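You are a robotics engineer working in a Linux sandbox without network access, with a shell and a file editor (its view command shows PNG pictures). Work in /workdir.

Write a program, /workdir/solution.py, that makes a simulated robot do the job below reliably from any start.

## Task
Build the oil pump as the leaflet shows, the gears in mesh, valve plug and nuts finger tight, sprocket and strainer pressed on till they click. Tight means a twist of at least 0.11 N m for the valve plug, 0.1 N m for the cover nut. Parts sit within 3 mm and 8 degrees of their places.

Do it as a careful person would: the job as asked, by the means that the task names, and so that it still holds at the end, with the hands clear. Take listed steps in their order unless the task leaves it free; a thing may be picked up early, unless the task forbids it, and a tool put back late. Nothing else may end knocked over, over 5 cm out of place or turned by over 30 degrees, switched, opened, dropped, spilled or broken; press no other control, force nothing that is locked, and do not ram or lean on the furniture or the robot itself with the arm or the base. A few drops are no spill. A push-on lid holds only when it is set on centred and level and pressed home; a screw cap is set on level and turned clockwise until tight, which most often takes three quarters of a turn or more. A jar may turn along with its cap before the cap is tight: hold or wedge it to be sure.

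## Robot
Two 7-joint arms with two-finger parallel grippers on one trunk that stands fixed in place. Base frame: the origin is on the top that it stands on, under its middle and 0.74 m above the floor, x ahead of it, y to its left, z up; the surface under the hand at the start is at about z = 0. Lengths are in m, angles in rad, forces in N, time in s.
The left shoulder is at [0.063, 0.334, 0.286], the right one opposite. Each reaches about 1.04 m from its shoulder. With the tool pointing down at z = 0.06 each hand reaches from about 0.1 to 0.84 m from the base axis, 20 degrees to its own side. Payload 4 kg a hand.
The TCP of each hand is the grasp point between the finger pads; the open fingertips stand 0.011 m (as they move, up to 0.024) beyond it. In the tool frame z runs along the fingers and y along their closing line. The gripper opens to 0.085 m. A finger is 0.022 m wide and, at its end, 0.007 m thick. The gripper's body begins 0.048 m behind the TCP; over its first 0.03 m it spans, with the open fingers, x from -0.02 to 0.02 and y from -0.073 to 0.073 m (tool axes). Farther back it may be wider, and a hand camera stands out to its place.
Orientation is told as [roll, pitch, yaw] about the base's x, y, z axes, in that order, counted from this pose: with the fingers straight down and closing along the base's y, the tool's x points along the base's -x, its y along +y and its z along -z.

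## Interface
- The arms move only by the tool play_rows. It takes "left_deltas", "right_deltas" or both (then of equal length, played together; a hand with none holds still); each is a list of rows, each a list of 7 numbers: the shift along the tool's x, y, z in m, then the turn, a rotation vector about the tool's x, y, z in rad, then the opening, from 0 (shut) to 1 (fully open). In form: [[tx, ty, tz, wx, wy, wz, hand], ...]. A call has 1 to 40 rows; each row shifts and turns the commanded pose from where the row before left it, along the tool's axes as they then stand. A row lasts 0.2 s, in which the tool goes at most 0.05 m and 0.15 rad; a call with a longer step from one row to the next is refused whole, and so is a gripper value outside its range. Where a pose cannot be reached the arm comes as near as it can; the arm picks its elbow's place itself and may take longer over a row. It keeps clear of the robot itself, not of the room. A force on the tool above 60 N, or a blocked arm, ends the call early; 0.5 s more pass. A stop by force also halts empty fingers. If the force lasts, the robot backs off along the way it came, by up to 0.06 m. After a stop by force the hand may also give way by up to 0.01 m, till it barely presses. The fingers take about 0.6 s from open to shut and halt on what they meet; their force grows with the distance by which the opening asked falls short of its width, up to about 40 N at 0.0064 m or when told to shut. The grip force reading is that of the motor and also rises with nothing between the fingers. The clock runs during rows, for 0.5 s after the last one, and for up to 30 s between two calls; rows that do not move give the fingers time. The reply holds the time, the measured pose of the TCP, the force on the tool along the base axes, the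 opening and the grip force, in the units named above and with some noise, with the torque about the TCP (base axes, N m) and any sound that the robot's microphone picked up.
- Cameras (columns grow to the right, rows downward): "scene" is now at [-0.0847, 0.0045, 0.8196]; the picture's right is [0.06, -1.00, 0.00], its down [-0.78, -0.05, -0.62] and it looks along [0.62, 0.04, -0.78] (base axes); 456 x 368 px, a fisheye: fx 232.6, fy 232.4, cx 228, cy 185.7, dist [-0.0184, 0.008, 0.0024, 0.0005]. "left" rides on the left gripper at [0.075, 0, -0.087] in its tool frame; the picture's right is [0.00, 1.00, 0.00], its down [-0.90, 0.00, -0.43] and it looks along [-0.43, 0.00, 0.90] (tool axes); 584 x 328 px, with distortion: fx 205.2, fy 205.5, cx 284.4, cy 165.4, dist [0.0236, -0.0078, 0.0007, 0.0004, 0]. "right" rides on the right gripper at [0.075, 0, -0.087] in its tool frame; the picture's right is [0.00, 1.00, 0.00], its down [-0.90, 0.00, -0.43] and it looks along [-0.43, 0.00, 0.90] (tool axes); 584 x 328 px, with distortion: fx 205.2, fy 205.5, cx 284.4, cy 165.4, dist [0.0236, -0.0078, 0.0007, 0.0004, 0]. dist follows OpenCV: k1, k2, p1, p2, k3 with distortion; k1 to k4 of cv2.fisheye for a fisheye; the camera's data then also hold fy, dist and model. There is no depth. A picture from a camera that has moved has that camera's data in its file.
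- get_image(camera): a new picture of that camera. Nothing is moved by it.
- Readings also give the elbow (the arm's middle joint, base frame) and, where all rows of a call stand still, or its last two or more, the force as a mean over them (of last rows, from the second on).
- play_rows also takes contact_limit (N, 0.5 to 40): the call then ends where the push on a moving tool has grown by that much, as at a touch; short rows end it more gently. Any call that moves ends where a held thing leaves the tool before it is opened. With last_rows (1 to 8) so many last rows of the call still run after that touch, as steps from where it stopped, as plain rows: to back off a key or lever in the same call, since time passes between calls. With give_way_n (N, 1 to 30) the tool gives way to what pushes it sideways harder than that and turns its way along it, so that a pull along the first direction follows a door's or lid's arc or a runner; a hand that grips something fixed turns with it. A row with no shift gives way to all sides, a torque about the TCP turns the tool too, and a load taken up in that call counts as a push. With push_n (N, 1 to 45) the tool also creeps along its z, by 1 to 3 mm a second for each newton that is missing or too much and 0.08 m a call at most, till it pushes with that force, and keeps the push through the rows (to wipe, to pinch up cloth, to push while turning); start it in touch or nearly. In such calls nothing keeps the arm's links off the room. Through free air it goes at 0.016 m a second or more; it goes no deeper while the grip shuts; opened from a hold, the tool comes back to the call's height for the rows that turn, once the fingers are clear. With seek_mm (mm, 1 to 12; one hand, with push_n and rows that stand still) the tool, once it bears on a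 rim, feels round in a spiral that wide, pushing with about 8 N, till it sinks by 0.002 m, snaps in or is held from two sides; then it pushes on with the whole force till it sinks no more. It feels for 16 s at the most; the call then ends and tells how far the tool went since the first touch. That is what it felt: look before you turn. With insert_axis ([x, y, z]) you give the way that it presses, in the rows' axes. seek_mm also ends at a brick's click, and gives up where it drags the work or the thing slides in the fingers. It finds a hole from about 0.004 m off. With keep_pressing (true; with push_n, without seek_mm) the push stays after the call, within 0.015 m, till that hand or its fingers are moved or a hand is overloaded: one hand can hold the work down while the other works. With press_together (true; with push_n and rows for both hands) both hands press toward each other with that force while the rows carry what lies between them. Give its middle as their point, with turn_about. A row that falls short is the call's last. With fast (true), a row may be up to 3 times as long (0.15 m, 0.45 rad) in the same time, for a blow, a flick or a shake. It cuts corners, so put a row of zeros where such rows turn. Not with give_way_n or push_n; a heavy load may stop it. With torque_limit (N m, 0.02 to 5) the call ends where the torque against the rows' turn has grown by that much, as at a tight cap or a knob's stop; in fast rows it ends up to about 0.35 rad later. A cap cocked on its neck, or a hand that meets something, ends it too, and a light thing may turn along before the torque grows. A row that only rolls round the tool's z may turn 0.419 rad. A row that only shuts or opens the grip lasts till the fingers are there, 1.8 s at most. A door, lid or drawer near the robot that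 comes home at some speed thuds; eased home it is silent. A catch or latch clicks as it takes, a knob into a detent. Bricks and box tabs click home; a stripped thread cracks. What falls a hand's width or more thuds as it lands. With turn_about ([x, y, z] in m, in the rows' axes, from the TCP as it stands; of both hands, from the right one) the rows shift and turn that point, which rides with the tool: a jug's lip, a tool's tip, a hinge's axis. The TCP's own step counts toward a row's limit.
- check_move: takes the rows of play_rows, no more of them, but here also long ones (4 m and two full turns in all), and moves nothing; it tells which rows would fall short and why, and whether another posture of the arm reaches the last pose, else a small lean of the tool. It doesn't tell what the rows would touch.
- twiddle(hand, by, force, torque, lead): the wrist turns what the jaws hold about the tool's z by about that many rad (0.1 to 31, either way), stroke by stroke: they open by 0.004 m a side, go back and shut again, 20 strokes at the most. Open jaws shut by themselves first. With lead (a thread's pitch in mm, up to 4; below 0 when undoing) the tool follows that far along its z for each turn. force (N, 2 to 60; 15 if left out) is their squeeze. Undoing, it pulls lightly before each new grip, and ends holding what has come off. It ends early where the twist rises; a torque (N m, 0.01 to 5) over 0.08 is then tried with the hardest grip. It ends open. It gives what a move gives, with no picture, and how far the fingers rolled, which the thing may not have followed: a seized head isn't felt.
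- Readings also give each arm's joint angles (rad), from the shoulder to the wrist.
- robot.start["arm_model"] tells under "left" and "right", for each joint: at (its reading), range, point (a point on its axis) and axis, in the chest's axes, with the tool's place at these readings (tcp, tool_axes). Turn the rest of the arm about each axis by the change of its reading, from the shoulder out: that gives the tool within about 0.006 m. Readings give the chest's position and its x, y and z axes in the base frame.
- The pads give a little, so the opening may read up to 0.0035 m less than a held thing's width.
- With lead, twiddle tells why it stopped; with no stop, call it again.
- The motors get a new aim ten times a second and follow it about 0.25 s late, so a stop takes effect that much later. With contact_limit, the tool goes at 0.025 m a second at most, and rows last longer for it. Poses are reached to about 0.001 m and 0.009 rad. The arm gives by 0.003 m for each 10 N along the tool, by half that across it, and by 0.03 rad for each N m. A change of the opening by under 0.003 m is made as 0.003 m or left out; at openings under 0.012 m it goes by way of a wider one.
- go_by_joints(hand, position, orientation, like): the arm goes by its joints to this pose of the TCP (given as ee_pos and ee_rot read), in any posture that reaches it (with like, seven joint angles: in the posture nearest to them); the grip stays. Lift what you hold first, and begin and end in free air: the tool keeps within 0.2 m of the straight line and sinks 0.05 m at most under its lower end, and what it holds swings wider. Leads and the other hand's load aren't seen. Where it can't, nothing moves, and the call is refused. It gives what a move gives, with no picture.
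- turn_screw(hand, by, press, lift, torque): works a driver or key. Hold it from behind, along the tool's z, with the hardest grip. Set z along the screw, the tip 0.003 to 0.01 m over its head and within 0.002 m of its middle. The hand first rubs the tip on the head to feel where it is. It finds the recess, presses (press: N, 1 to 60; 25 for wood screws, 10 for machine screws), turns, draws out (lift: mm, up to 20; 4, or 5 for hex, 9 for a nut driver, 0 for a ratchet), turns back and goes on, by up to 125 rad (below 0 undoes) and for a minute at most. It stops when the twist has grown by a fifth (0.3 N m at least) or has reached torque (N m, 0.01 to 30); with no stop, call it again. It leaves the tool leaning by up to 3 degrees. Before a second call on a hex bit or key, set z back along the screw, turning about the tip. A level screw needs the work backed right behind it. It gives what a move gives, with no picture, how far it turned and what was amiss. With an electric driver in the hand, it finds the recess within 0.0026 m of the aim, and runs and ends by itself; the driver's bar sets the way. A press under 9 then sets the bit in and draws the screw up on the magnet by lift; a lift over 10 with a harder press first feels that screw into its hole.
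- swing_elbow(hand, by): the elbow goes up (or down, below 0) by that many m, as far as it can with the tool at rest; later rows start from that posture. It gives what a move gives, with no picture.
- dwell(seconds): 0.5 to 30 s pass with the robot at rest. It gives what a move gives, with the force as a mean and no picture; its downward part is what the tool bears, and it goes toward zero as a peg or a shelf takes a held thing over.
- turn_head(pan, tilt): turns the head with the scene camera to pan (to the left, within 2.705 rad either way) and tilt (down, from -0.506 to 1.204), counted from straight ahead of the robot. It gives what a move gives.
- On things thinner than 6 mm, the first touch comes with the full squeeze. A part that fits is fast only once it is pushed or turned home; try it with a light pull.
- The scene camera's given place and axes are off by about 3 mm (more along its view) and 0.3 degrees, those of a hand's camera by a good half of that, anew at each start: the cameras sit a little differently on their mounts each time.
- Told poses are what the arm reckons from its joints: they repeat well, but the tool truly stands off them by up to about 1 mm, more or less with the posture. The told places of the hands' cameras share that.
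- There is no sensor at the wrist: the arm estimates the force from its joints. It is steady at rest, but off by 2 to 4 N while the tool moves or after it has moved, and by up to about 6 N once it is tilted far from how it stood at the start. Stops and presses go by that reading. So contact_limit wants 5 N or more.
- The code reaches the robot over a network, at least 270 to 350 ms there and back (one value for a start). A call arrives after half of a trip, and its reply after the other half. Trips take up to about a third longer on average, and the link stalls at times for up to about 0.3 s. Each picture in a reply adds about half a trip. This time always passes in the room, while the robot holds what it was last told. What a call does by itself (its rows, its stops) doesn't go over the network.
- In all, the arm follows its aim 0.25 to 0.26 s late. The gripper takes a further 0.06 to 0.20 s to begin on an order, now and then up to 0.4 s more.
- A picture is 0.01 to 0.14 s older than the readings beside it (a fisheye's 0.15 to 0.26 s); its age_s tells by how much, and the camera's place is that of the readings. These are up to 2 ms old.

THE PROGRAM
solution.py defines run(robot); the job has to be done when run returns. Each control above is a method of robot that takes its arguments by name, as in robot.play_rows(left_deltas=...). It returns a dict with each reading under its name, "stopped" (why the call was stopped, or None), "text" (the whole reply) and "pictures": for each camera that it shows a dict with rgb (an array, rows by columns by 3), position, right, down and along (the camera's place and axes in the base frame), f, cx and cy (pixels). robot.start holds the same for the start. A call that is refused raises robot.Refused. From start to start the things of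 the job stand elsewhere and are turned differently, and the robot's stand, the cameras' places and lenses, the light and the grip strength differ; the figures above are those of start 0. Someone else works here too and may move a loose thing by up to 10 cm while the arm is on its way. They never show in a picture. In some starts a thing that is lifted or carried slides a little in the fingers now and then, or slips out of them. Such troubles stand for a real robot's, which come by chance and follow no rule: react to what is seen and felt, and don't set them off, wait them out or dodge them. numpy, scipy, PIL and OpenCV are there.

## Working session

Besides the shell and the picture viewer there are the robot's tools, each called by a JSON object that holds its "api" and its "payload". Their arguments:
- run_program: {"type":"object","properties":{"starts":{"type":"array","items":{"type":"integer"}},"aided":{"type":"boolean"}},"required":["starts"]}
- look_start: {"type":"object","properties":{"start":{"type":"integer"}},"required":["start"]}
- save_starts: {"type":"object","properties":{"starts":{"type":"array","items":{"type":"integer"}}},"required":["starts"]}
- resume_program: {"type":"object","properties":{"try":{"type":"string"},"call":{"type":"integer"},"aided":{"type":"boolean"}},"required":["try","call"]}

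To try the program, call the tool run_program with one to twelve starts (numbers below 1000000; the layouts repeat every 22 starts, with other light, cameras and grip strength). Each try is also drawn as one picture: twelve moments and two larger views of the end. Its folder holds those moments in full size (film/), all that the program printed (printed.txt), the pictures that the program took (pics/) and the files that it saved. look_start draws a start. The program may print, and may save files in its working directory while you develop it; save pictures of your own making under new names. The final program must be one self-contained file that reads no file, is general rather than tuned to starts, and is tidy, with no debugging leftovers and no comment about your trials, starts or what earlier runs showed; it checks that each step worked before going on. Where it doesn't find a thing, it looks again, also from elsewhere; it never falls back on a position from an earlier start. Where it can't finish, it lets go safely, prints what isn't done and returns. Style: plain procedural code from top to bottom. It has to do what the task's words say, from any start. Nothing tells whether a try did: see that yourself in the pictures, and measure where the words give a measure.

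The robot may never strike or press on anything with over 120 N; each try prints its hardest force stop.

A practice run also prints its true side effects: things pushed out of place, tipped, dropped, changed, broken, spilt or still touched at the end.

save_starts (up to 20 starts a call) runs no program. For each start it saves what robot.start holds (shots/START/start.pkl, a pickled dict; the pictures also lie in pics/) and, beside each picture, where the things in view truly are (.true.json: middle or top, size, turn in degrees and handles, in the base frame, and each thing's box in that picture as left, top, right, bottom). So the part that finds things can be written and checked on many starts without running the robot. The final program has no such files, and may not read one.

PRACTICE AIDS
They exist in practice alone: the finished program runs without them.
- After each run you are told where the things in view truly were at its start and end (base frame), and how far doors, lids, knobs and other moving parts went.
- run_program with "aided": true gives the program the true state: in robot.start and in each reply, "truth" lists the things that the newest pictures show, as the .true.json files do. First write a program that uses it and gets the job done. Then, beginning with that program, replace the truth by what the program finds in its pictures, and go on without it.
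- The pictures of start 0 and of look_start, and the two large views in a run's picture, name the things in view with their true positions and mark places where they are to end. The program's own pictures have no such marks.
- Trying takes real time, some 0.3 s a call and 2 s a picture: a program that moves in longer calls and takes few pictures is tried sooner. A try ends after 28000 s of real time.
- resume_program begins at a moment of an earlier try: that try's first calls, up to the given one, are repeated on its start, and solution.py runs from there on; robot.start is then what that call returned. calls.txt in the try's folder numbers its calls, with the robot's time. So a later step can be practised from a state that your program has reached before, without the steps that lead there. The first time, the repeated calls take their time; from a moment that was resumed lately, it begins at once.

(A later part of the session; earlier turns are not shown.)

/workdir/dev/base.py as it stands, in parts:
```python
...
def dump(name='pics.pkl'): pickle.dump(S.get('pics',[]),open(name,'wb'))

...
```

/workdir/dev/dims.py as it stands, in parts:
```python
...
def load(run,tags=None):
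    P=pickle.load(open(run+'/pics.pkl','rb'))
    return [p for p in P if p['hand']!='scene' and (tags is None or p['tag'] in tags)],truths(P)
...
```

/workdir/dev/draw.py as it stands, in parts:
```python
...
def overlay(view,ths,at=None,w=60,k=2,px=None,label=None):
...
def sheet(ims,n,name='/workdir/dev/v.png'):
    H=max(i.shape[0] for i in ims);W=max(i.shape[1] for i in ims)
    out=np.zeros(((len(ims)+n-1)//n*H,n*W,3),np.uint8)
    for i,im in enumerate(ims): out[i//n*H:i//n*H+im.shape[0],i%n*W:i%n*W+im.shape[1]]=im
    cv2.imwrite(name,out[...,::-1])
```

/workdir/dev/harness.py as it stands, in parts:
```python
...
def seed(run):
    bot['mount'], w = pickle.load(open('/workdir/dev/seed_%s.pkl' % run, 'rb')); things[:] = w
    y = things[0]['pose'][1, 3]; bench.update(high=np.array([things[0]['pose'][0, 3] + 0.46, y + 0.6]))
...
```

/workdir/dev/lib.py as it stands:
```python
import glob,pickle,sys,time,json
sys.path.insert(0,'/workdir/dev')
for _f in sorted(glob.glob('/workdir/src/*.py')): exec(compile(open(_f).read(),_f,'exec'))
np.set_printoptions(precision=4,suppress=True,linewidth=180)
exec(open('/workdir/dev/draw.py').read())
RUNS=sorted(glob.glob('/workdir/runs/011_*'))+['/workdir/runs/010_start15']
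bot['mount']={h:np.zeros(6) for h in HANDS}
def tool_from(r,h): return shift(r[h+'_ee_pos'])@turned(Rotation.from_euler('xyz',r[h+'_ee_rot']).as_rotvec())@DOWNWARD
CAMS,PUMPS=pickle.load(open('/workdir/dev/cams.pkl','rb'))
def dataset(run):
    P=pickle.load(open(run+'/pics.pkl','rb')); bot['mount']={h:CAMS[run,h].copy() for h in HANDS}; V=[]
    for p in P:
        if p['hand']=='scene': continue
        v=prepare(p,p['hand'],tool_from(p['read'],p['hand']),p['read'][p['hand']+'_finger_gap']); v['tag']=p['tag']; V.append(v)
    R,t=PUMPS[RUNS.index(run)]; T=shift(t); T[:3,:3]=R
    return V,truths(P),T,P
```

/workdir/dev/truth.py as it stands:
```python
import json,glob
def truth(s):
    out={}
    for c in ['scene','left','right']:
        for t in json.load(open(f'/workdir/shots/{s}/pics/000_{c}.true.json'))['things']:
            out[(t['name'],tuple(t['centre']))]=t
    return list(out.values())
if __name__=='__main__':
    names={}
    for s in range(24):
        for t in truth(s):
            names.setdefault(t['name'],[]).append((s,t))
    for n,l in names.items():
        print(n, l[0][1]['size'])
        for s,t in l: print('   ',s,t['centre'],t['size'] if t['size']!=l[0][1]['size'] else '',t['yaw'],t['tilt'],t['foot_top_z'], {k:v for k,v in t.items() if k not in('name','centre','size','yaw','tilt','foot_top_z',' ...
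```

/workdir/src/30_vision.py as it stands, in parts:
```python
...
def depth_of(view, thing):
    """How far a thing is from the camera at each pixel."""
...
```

View /workdir/start0/pics/000_scene.png

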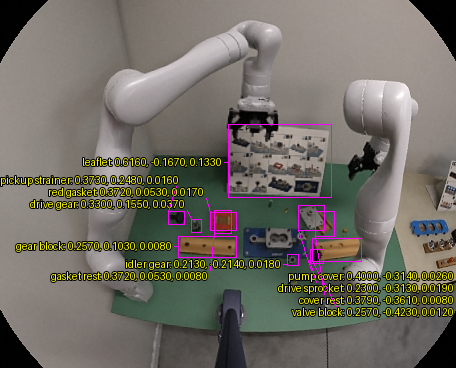

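```bash
cd /workdir && cat > dev/t6.py <<'EOF'
exec(open('/workdir/dev/lib.py').read())
run=[r for r in RUNS if r.endswith('start'+sys.argv[1])][0]
V,T,pump,P=dataset(run)
sheet([overlay(v,[],k=1,label=v['tag']+v['hand']) for v in V if v['tag']=='survey'],3)
EOF
python3 dev/t6.py 0; python3 dev/truth.py | head -330 | cut -c1-110 | awk 'NR<=0'; python3 - <<'EOF'
import sys; sys.path.insert(0,'/workdir/dev')
from truth import truth
import collections
for s in range(22):
    T=truth(s)
    print(s,' | '.join('%s %.2f %.2f z%d t%d'%(t['name'].split()[-1][:4] if 'gear' not in t['name'] else t['name'][:5],t['centre'][0],t['centre'][1],t['centre'][2]*1000,t['tilt']) for t in T if t['tilt']>2 and 'strainer' not in t['name'] and 'leaflet' not in t['name']))
EOF
```

```text
0 idler 0.21 -0.21 z18 t23 | spro 0.23 -0.31 z19 t32
1 cove 0.34 0.19 z16 t7
2 idler 0.30 0.29 z18 t25 | gask 0.30 0.33 z25 t29 | cove 0.32 -0.18 z20 t10 | spro 0.25 -0.06 z16 t24
3 
4 
5 spro 0.32 -0.53 z13 t16
6 idler 0.36 -0.03 z17 t20 | nut 0.32 -0.44 z8 t93
7 cove 0.32 -0.20 z20 t12
8 drive 0.28 -0.03 z30 t43
9 cove 0.36 -0.07 z20 t10 | spro 0.31 -0.49 z20 t36
10 cove 0.44 -0.42 z22 t12
11 cove 0.40 -0.23 z16 t5
12 
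13 
14 cove 0.40 -0.46 z20 t10 | nut 0.23 -0.30 z7 t101
15 spro 0.30 -0.25 z18 t16
16 nut 0.25 -0.27 z16 t4
17 
18 
19 cove 0.45 -0.45 z21 t14
20 spro 0.41 -0.46 z15 t20
21 cove 0.44 -0.35 z24 t17
```

View /workdir/dev/v.png

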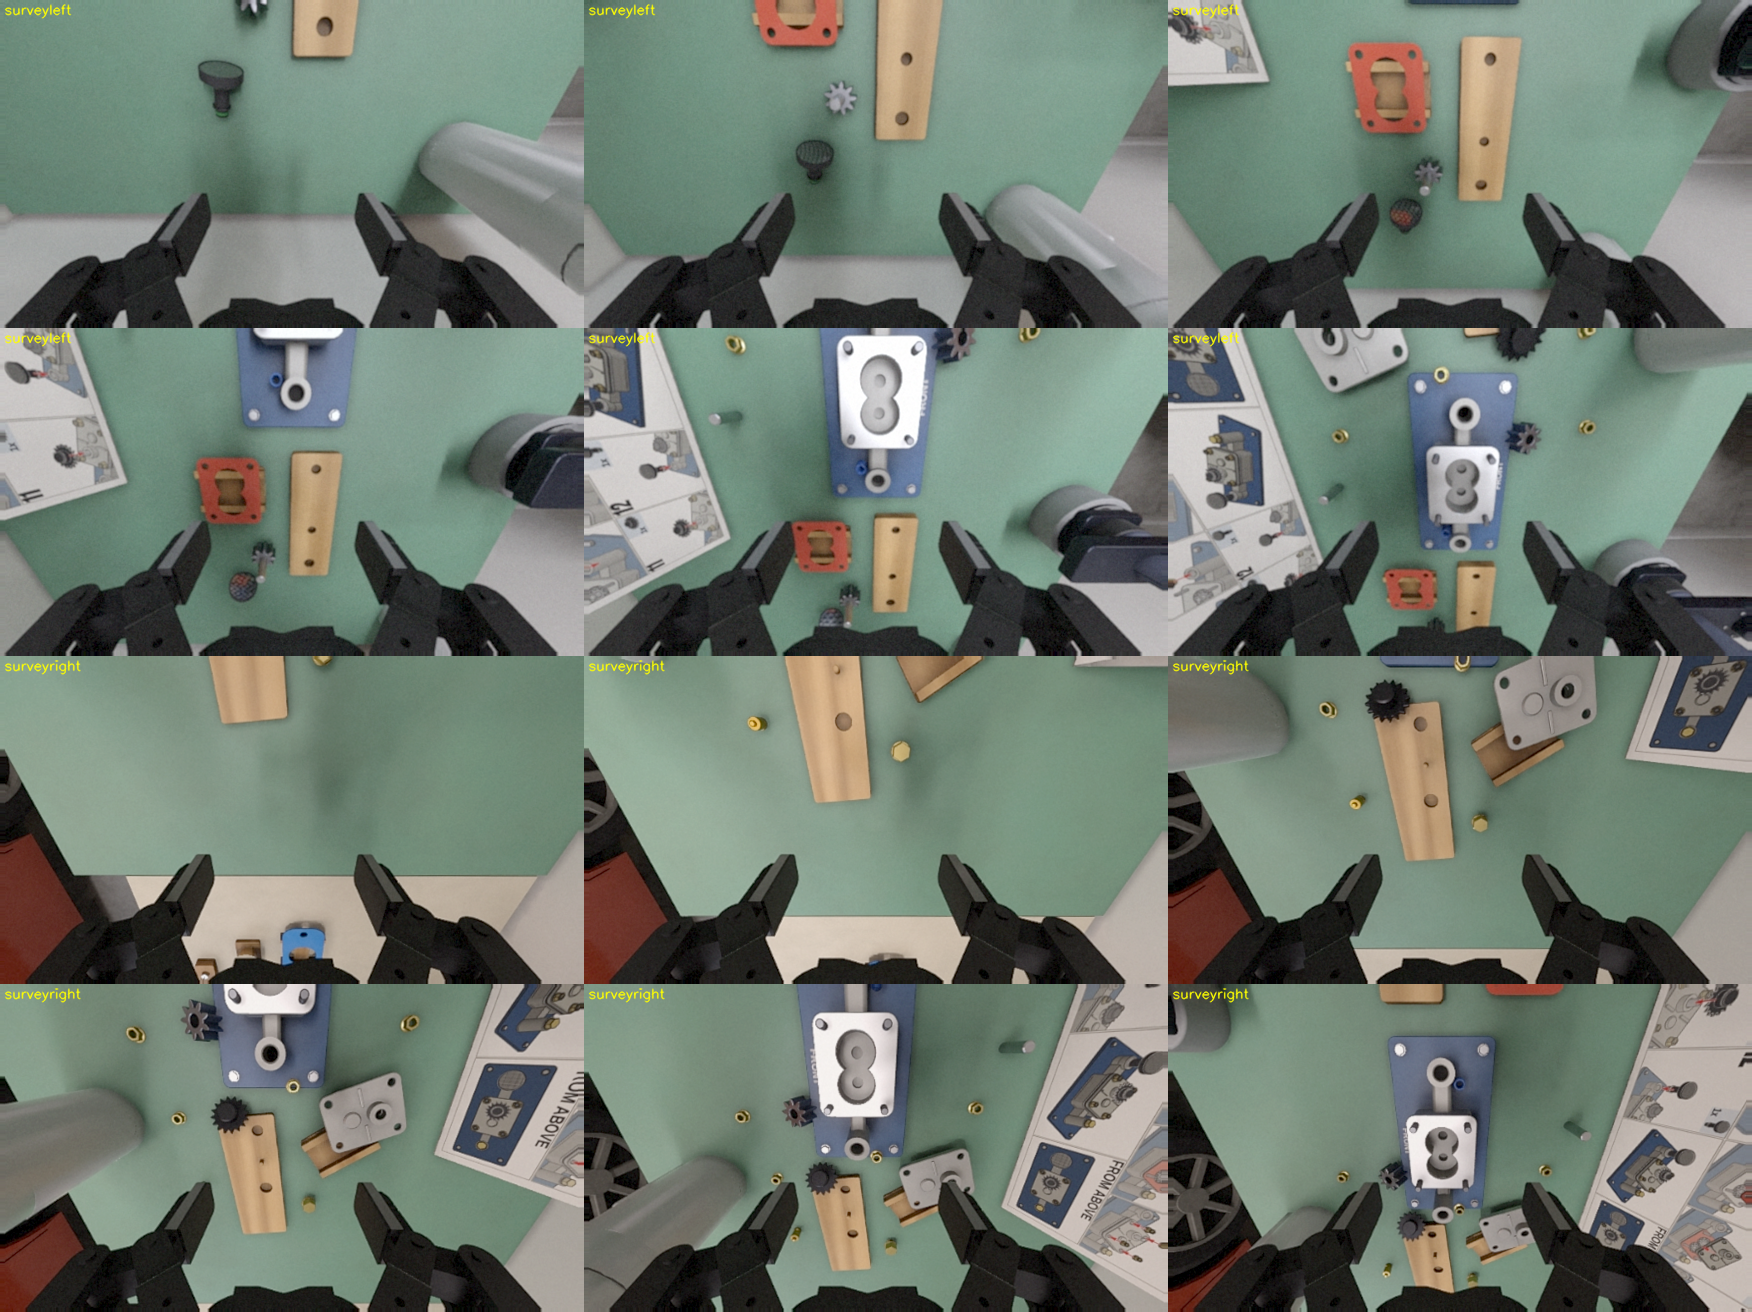

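```bash
cd /workdir && cat > dev/t7.py <<'EOF'
exec(open('/workdir/dev/lib.py').read())
import collections
S=collections.defaultdict(list)
for run in RUNS:
    V,T,pump,P=dataset(run); _,W=pickle.load(open('/workdir/dev/seed_%s.pkl'%run.split('start')[1],'rb'))
    mats=[]
    for v in V:
        D=np.array([depth_of(v,t) for t in W]+[v['fingers'].astype(np.float32)+0.0]); lab=D.argmin(0); lab[D.min(0)>8]=-1
        rgb=cv2.GaussianBlur(v['rgb'].astype(np.float32),(0,0),0.7)
        uu,vv=np.meshgrid(np.arange(584),np.arange(328)); ray=np.stack([(uu-v['centre'][0])/v['f'],(vv-v['centre'][1])/v['f'],np.ones(uu.shape)],-1)@v['axes'].T
        g=v['eye']+ray*(-v['eye'][2]/np.minimum(ray[...,2],-1e-3))[...,None]
        on=(abs(g[...,0]-pump[0,3]-0.06)<0.2)&(abs(g[...,1]-pump[1,3])<0.55)&(lab==-1)
        mat=np.median(rgb[on],0); mats.append(mat)
        L=np.log((rgb+12)/(mat+12)); F=np.stack([L[...,0]-L[...,1],L[...,2]-L[...,1],L[...,1]],-1)
        def add(name,m):
            m=cv2.erode(m.astype(np.uint8),np.ones((4,4),np.uint8))>0
            f=F[m]; 
            if len(f): S[name].append(np.c_[f[np.random.permutation(len(f))[:150]],np.full(min(150,len(f)),RUNS.index(run))])
        add('mat',on)
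        for i,t in enumerate(W):
            if t['kind']=='pump':
                z=v['eye'][2]+ray[...,2]*D[i]; add('plate',(lab==i)&(z<0.013)); add('housing',(lab==i)&(z>0.03))
            else: add(t['kind'],lab==i)
    mats=np.array(mats); print(run[-8:],mats[0].round(),mats[3].round(),mats[-5].round(),mats[-1].round())
S={k:np.concatenate(v) for k,v in S.items()}
pickle.dump(S,open('/workdir/dev/colours.pkl','wb'))
ims=[]
for k,f in S.items():
    print(k,len(f),'med',np.median(f[:,:3],0).round(2),'iqr',((np.percentile(f[:,:3],84,0)-np.percentile(f[:,:3],16,0))/2).round(2))
    row=[]
    for j,(lo,hi) in ((1,(-1.2,1.2)),(2,(-2,1.5))):
        H=np.histogram2d(f[:,j],f[:,0],bins=100,range=[(lo,hi),(-0.8,1.8)])[0]; im=cv2.applyColorMap((255*(H/H.max())**0.4).astype(np.uint8),cv2.COLORMAP_INFERNO)[...,::-1]
        im=cv2.resize(im,None,fx=2,fy=2,interpolation=0); y=int(200*-lo/(hi-lo)); x=int(200*0.8/2.6); im[y,:,1]=90; im[:,x,1]=90; row.append(im)
    im=np.ascontiguousarray(np.hstack(row)); cv2.putText(im,k,(4,14),0,0.5,(255,255,0),1); ims.append(im)
sheet(ims,4)
EOF
python3 dev/t7.py
```

```text
1_start0 [ 78. 111.  94.] [ 74. 106.  89.] [68. 92. 74.] [60. 82. 65.]
1_start1 [70. 91. 65.] [ 81. 105.  75.] [ 88. 110.  79.] [ 92. 113.  81.]
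_start14 [73. 99. 68.] [ 76. 101.  70.] [ 87. 117.  83.] [ 76. 105.  73.]
1_start2 [ 92. 116.  84.] [101. 120.  89.] [ 93. 113.  84.] [ 84. 104.  75.]
_start20 [71. 93. 66.] [74. 95. 68.] [ 98. 128.  94.] [ 74. 101.  71.]
1_start5 [62. 91. 71.] [62. 91. 71.] [67. 94. 73.] [64. 92. 70.]
1_start6 [ 77. 102.  72.] [ 87. 112.  80.] [77. 97. 68.] [ 79. 102.  69.]
1_start7 [ 79. 101.  71.] [74. 94. 66.] [72. 91. 65.] [61. 81. 55.]
1_start8 [75. 97. 65.] [68. 88. 58.] [63. 82. 56.] [63. 85. 55.]
1_start9 [ 96. 121.  85.] [100. 125.  88.] [ 86. 108.  78.] [ 78. 103.  72.]
_start15 [58. 76. 51.] [64. 82. 56.] [55. 72. 51.] [48. 65. 43.]
mat 29700 med [-0.  0.  0.] iqr [0.04 0.03 0.15]
drive gear 13489 med [ 0.21  0.15 -0.59] iqr [0.15 0.11 0.58]
strainer 11511 med [ 0.23  0.15 -1.  ] iqr [0.14 0.11 0.43]
gear block 19298 med [ 0.56 -0.26  0.03] iqr [0.04 0.07 0.27]
gasket 15487 med [ 1.24 -0.08 -0.63] iqr [0.1  0.04 0.17]
rest 28180 med [ 0.59 -0.27 -0.31] iqr [0.08 0.08 0.5 ]
plate 22725 med [ 0.09  0.46 -0.42] iqr [0.06 0.06 0.34]
leaflet 21056 med [0.32 0.16 0.28] iqr [0.04 0.04 0.48]
housing 19800 med [0.3  0.19 0.28] iqr [0.05 0.05 0.57]
spring 12206 med [-0.09  0.71 -0.89] iqr [0.09 0.2  0.51]
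spindle 13931 med [-0.01  0.   -0.43] iqr [0.17 0.12 0.37]
idler gear 14376 med [ 0.27  0.2  -0.68] iqr [0.12 0.09 0.71]
nut 42420 med [ 0.34 -0.28 -0.19] iqr [0.08 0.18 0.43]
cover 16501 med [0.3  0.14 0.07] iqr [0.04 0.03 0.28]
sprocket 13283 med [ 0.28  0.21 -1.16] iqr [0.08 0.09 0.5 ]
valve block 18691 med [ 0.51 -0.18  0.19] iqr [0.04 0.05 0.25]
plug 11248 med [ 0.32 -0.39 -0.14] iqr [0.09 0.24 0.43]
piston 10155 med [ 0.37 -0.62 -0.39] iqr [0.17 0.32 0.38]
```

View /workdir/dev/v.png

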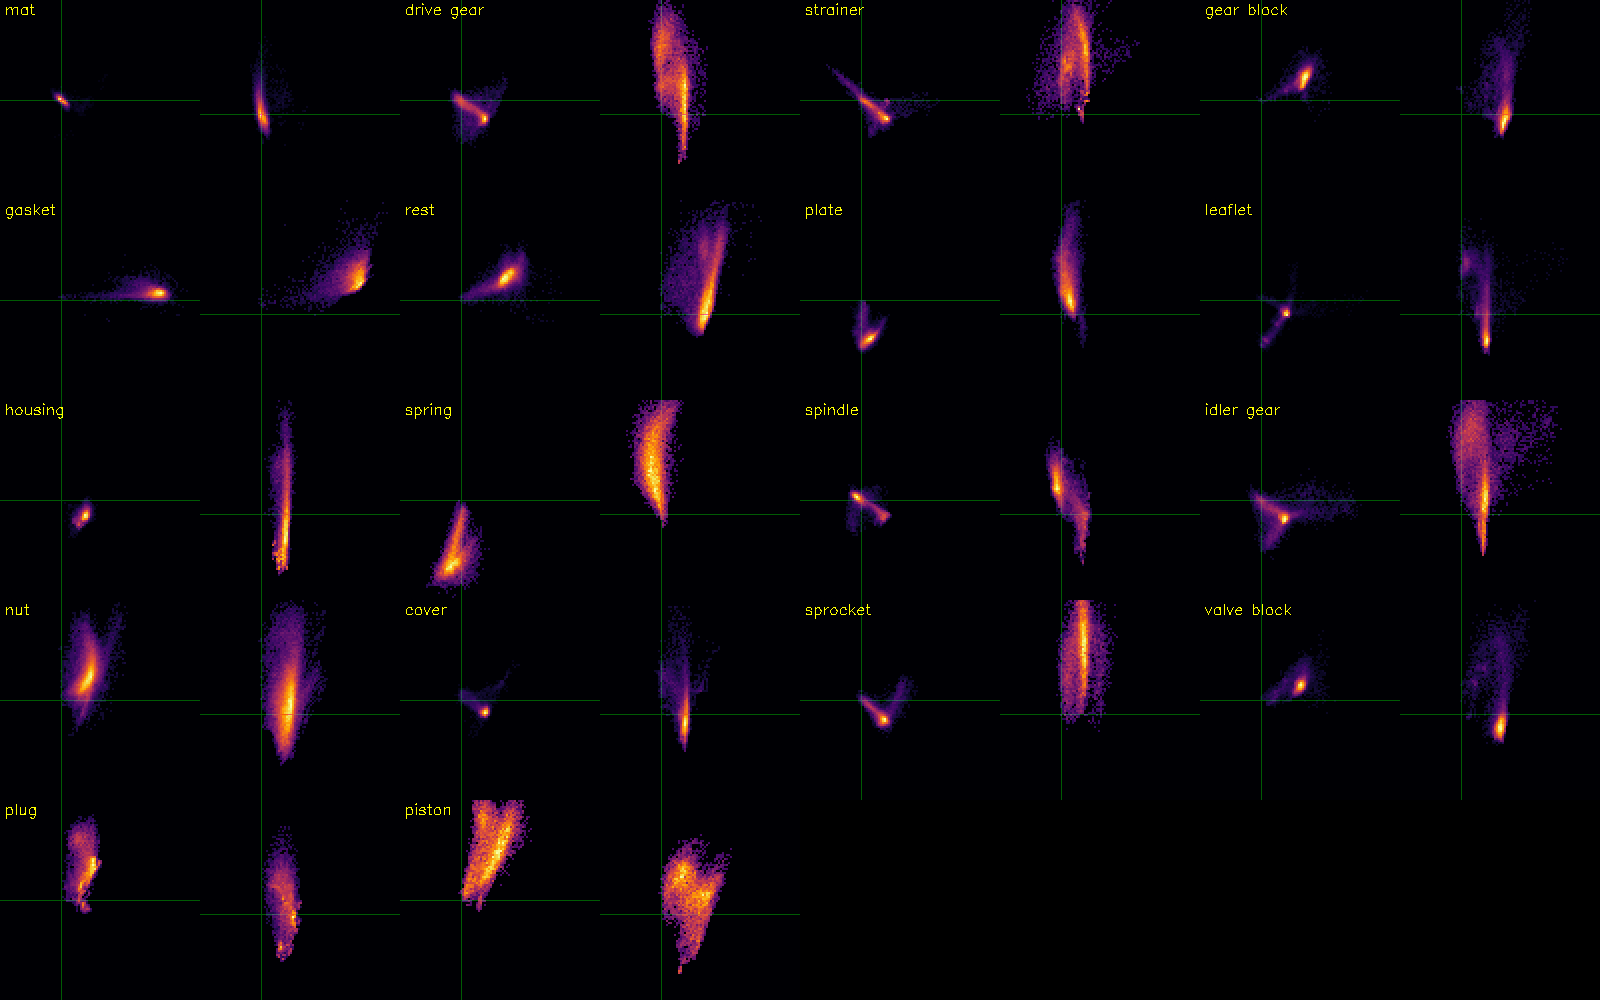

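```bash
cd /workdir && python3 - <<'EOF'
import sys; sys.path.insert(0,'/workdir/dev')
from truth import truth
import numpy; print(numpy.__version__)
for s in range(22):
    T=truth(s)
    g=lambda n:' '.join('%.3f %.3f z%d y%d t%d'%(t['centre'][0],t['centre'][1],t['centre'][2]*1000,t['yaw'],t['tilt']) for t in T if t['name']==n)
    print(s,'leaf',g('leaflet'),'| gasket',g('red gasket'),'| rest',g('gasket rest'),'| cover',g('pump cover'))
print(sorted({t['name'] for s in range(22) for t in truth(s)}))
EOF
python3 - <<'EOF'
import pickle
for n in (0,1,2,5,6,7,8,9,14,15,20):
    _,W=pickle.load(open('/workdir/dev/seed_%d.pkl'%n,'rb'))
    print(n,len(W),W[0]['pose'][:2,3].round(3),' '.join('%s %.2f'%(w['kind'][:4],w['score']) for w in W if 'score' in w))
EOF
```

```text
2.3.5
0 leaf 0.616 -0.167 z133 y-90 t0 | gasket 0.372 0.053 z17 y-90 t0 | rest 0.372 0.053 z8 y-90 t0 | cover 0.400 -0.314 z26 y-160 t0
1 leaf 0.573 0.153 z133 y-93 t0 | gasket 0.309 0.414 z17 y-74 t0 | rest 0.309 0.414 z8 y-74 t0 | cover 0.340 0.186 z16 y97 t7
2 leaf 0.492 0.130 z133 y-93 t0 | gasket 0.303 0.331 z25 y-89 t29 | rest 0.300 0.348 z8 y-86 t0 | cover 0.321 -0.179 z20 y-45 t10
3 leaf 0.610 -0.081 z133 y-86 t0 | gasket 0.394 0.078 z17 y-83 t0 | rest 0.394 0.078 z8 y-83 t0 | cover 0.401 -0.214 z11 y-4 t0
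4 leaf 0.630 -0.141 z133 y-90 t0 | gasket 0.366 0.034 z17 y-95 t0 | rest 0.366 0.034 z8 y-95 t0 | cover 0.376 -0.390 z27 y-85 t0
5 leaf 0.630 -0.081 z133 y-90 t0 | gasket 0.428 0.073 z17 y-120 t0 | rest 0.428 0.073 z8 y-120 t0 | cover 0.444 -0.267 z11 y112 t0
6 leaf 0.606 -0.141 z133 y-93 t0 | gasket 0.370 0.076 z17 y-94 t0 | rest 0.370 0.076 z8 y-94 t0 | cover 0.412 -0.492 z11 y-63 t0
7 leaf 0.557 -0.050 z133 y-93 t0 | gasket 0.340 0.122 z17 y-105 t0 | rest 0.340 0.122 z8 y-105 t0 | cover 0.320 -0.202 z20 y-103 t12
8 leaf 0.610 -0.138 z133 y-91 t0 | gasket 0.396 0.081 z17 y-82 t0 | rest 0.396 0.081 z8 y-82 t0 | cover 0.394 -0.073 z11 y-95 t0
9 leaf 0.611 -0.130 z133 y-88 t0 | gasket 0.386 0.053 z17 y-93 t0 | rest  | cover 0.365 -0.072 z20 y-177 t10
10 leaf 0.631 -0.162 z133 y-90 t0 | gasket 0.430 0.058 z17 y-75 t0 | rest 0.430 0.058 z8 y-75 t0 | cover 0.440 -0.423 z22 y121 t12
11 leaf 0.596 -0.235 z133 y-95 t0 | gasket 0.395 0.032 z17 y-98 t0 | rest 0.395 0.032 z8 y-98 t0 | cover 0.396 -0.226 z16 y-141 t5
12 leaf 0.559 -0.083 z133 y-91 t0 | gasket 0.350 0.082 z17 y-91 t0 | rest 0.350 0.082 z8 y-91 t0 | cover 0.376 -0.311 z26 y15 t0
13 leaf 0.615 -0.213 z133 y-94 t0 | gasket 0.368 0.093 z17 y-61 t0 | rest 0.368 0.093 z8 y-61 t0 | cover 0.437 -0.225 z11 y-97 t0
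14 leaf 0.603 -0.117 z133 y-94 t0 | gasket 0.398 0.037 z17 y-109 t0 | rest  | cover 0.404 -0.460 z20 y-40 t10
15 leaf 0.518 -0.076 z133 y-88 t0 | gasket 0.291 0.132 z17 y-92 t0 | rest 0.291 0.132 z8 y-92 t0 | cover 0.351 -0.111 z11 y-86 t0
16 leaf 0.606 -0.127 z133 y-87 t0 | gasket 0.423 0.071 z17 y-106 t0 | rest 0.423 0.071 z8 y-106 t0 | cover 0.496 -0.438 z11 y-123 t0
17 leaf 0.628 -0.179 z133 y-92 t0 | gasket 0.377 0.059 z17 y-111 t0 | rest 0.377 0.059 z8 y-111 t0 | cover 0.448 -0.095 z11 y-47 t0
18 leaf 0.617 -0.210 z133 y-93 t0 | gasket 0.423 0.039 z17 y-89 t0 | rest 0.423 0.039 z8 y-89 t0 | cover 0.408 -0.269 z27 y52 t0
19 leaf 0.617 -0.151 z133 y-94 t0 | gasket 0.358 0.023 z17 y-97 t0 | rest 0.358 0.023 z8 y-97 t0 | cover 0.451 -0.451 z21 y-1 t14
20 leaf 0.631 -0.162 z133 y-90 t0 | gasket 0.440 0.033 z17 y-126 t0 | rest 0.440 0.033 z8 y-126 t0 | cover 0.464 -0.155 z11 y74 t0
21 leaf 0.621 -0.143 z133 y-88 t0 | gasket 0.356 0.108 z17 y-86 t0 | rest 0.356 0.108 z8 y-86 t0 | cover 0.436 -0.353 z24 y-158 t17
['cover nut', 'cover rest', 'drive gear', 'drive sprocket', 'gasket rest', 'gear block', 'idler gear', 'idler spindle', 'leaflet', 'pickup strainer', 'pump cover', 'red gasket', 'relief piston', 'relief spring', 'valve block', 'valve plug']
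0 20 [ 0.287 -0.163] spin 0.61 idle 0.46 driv 0.43 spri 0.49 gask 0.70 cove 0.54 plug 0.48 nut 0.51 nut 0.52 spro 0.45 stra 0.56 gear 0.78 rest 0.33 rest 0.38 nut 0.56 nut 0.56 valv 0.71 pist 0.60
1 20 [0.237 0.187] spin 0.44 driv 0.38 spri 0.46 gask 0.58 cove 0.45 plug 0.49 nut 0.44 nut 0.50 spro 0.44 stra 0.50 gear 0.54 rest 0.27 idle 0.39 nut 0.43 rest 0.64 nut 0.50 valv 0.72 pist 0.49
2 20 [0.186 0.137] spin 0.59 idle 0.53 driv 0.50 gask 0.59 cove 0.54 spro 0.31 stra 0.42 gear 0.65 rest 0.26 pist 0.57 nut 0.42 rest 0.50 valv 0.64 spri 0.46 plug 0.46 nut 0.36 nut 0.35 nut 0.41
5 20 [ 0.286 -0.162] idle 0.50 driv 0.39 pist 0.64 gask 0.68 cove 0.59 nut 0.51 nut 0.43 nut 0.53 nut 0.49 spro 0.47 stra 0.53 gear 0.77 rest 0.37 spin 0.63 rest 0.52 spri 0.50 valv 0.79 plug 0.57
6 20 [ 0.288 -0.163] idle 0.43 driv 0.41 spri 0.47 gask 0.70 cove 0.63 nut 0.47 nut 0.42 nut 0.40 stra 0.54 gear 0.82 rest 0.35 spin 0.69 rest 0.39 valv 0.69 plug 0.50 pist 0.58 nut 0.42 spro 0.39
7 20 [ 0.238 -0.112] idle 0.41 driv 0.40 pist 0.57 spri 0.39 gask 0.67 cove 0.56 plug 0.51 nut 0.51 nut 0.53 spro 0.42 stra 0.46 spin 0.64 gear 0.58 rest 0.29 nut 0.51 nut 0.47 rest 0.49 valv 0.66
8 20 [ 0.288 -0.161] spin 0.34 idle 0.47 driv 0.33 pist 0.59 spri 0.45 gask 0.62 cove 0.53 plug 0.59 nut 0.41 nut 0.52 spro 0.48 stra 0.36 gear 0.75 rest 0.29 nut 0.50 nut 0.52 rest 0.53 valv 0.84
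9 20 [ 0.287 -0.162] spin 0.57 idle 0.51 driv 0.50 pist 0.66 spri 0.52 gask 0.69 cove 0.54 nut 0.49 nut 0.47 nut 0.51 nut 0.50 spro 0.45 stra 0.56 gear 0.79 rest 0.35 plug 0.55 rest 0.61 valv 0.77
14 20 [ 0.288 -0.162] spin 0.57 idle 0.52 driv 0.47 pist 0.51 spri 0.56 gask 0.65 cove 0.59 plug 0.54 nut 0.47 nut 0.47 nut 0.46 nut 0.50 spro 0.45 stra 0.66 gear 0.80 rest 0.33 rest 0.46 valv 0.78
15 20 [ 0.187 -0.061] spin 0.41 idle 0.41 driv 0.46 pist 0.48 gask 0.65 cove 0.52 plug 0.17 nut 0.49 nut 0.52 spro 0.38 stra 0.50 gear 0.63 rest 0.32 rest 0.55 spri 0.54 nut 0.42 nut 0.46 valv 0.72
20 20 [ 0.287 -0.163] idle 0.39 driv 0.47 pist 0.45 spri 0.45 gask 0.57 cove 0.66 plug 0.54 nut 0.50 nut 0.49 spro 0.46 stra 0.46 gear 0.73 rest 0.31 spin 0.64 rest 0.48 nut 0.52 valv 0.78 nut 0.39
```

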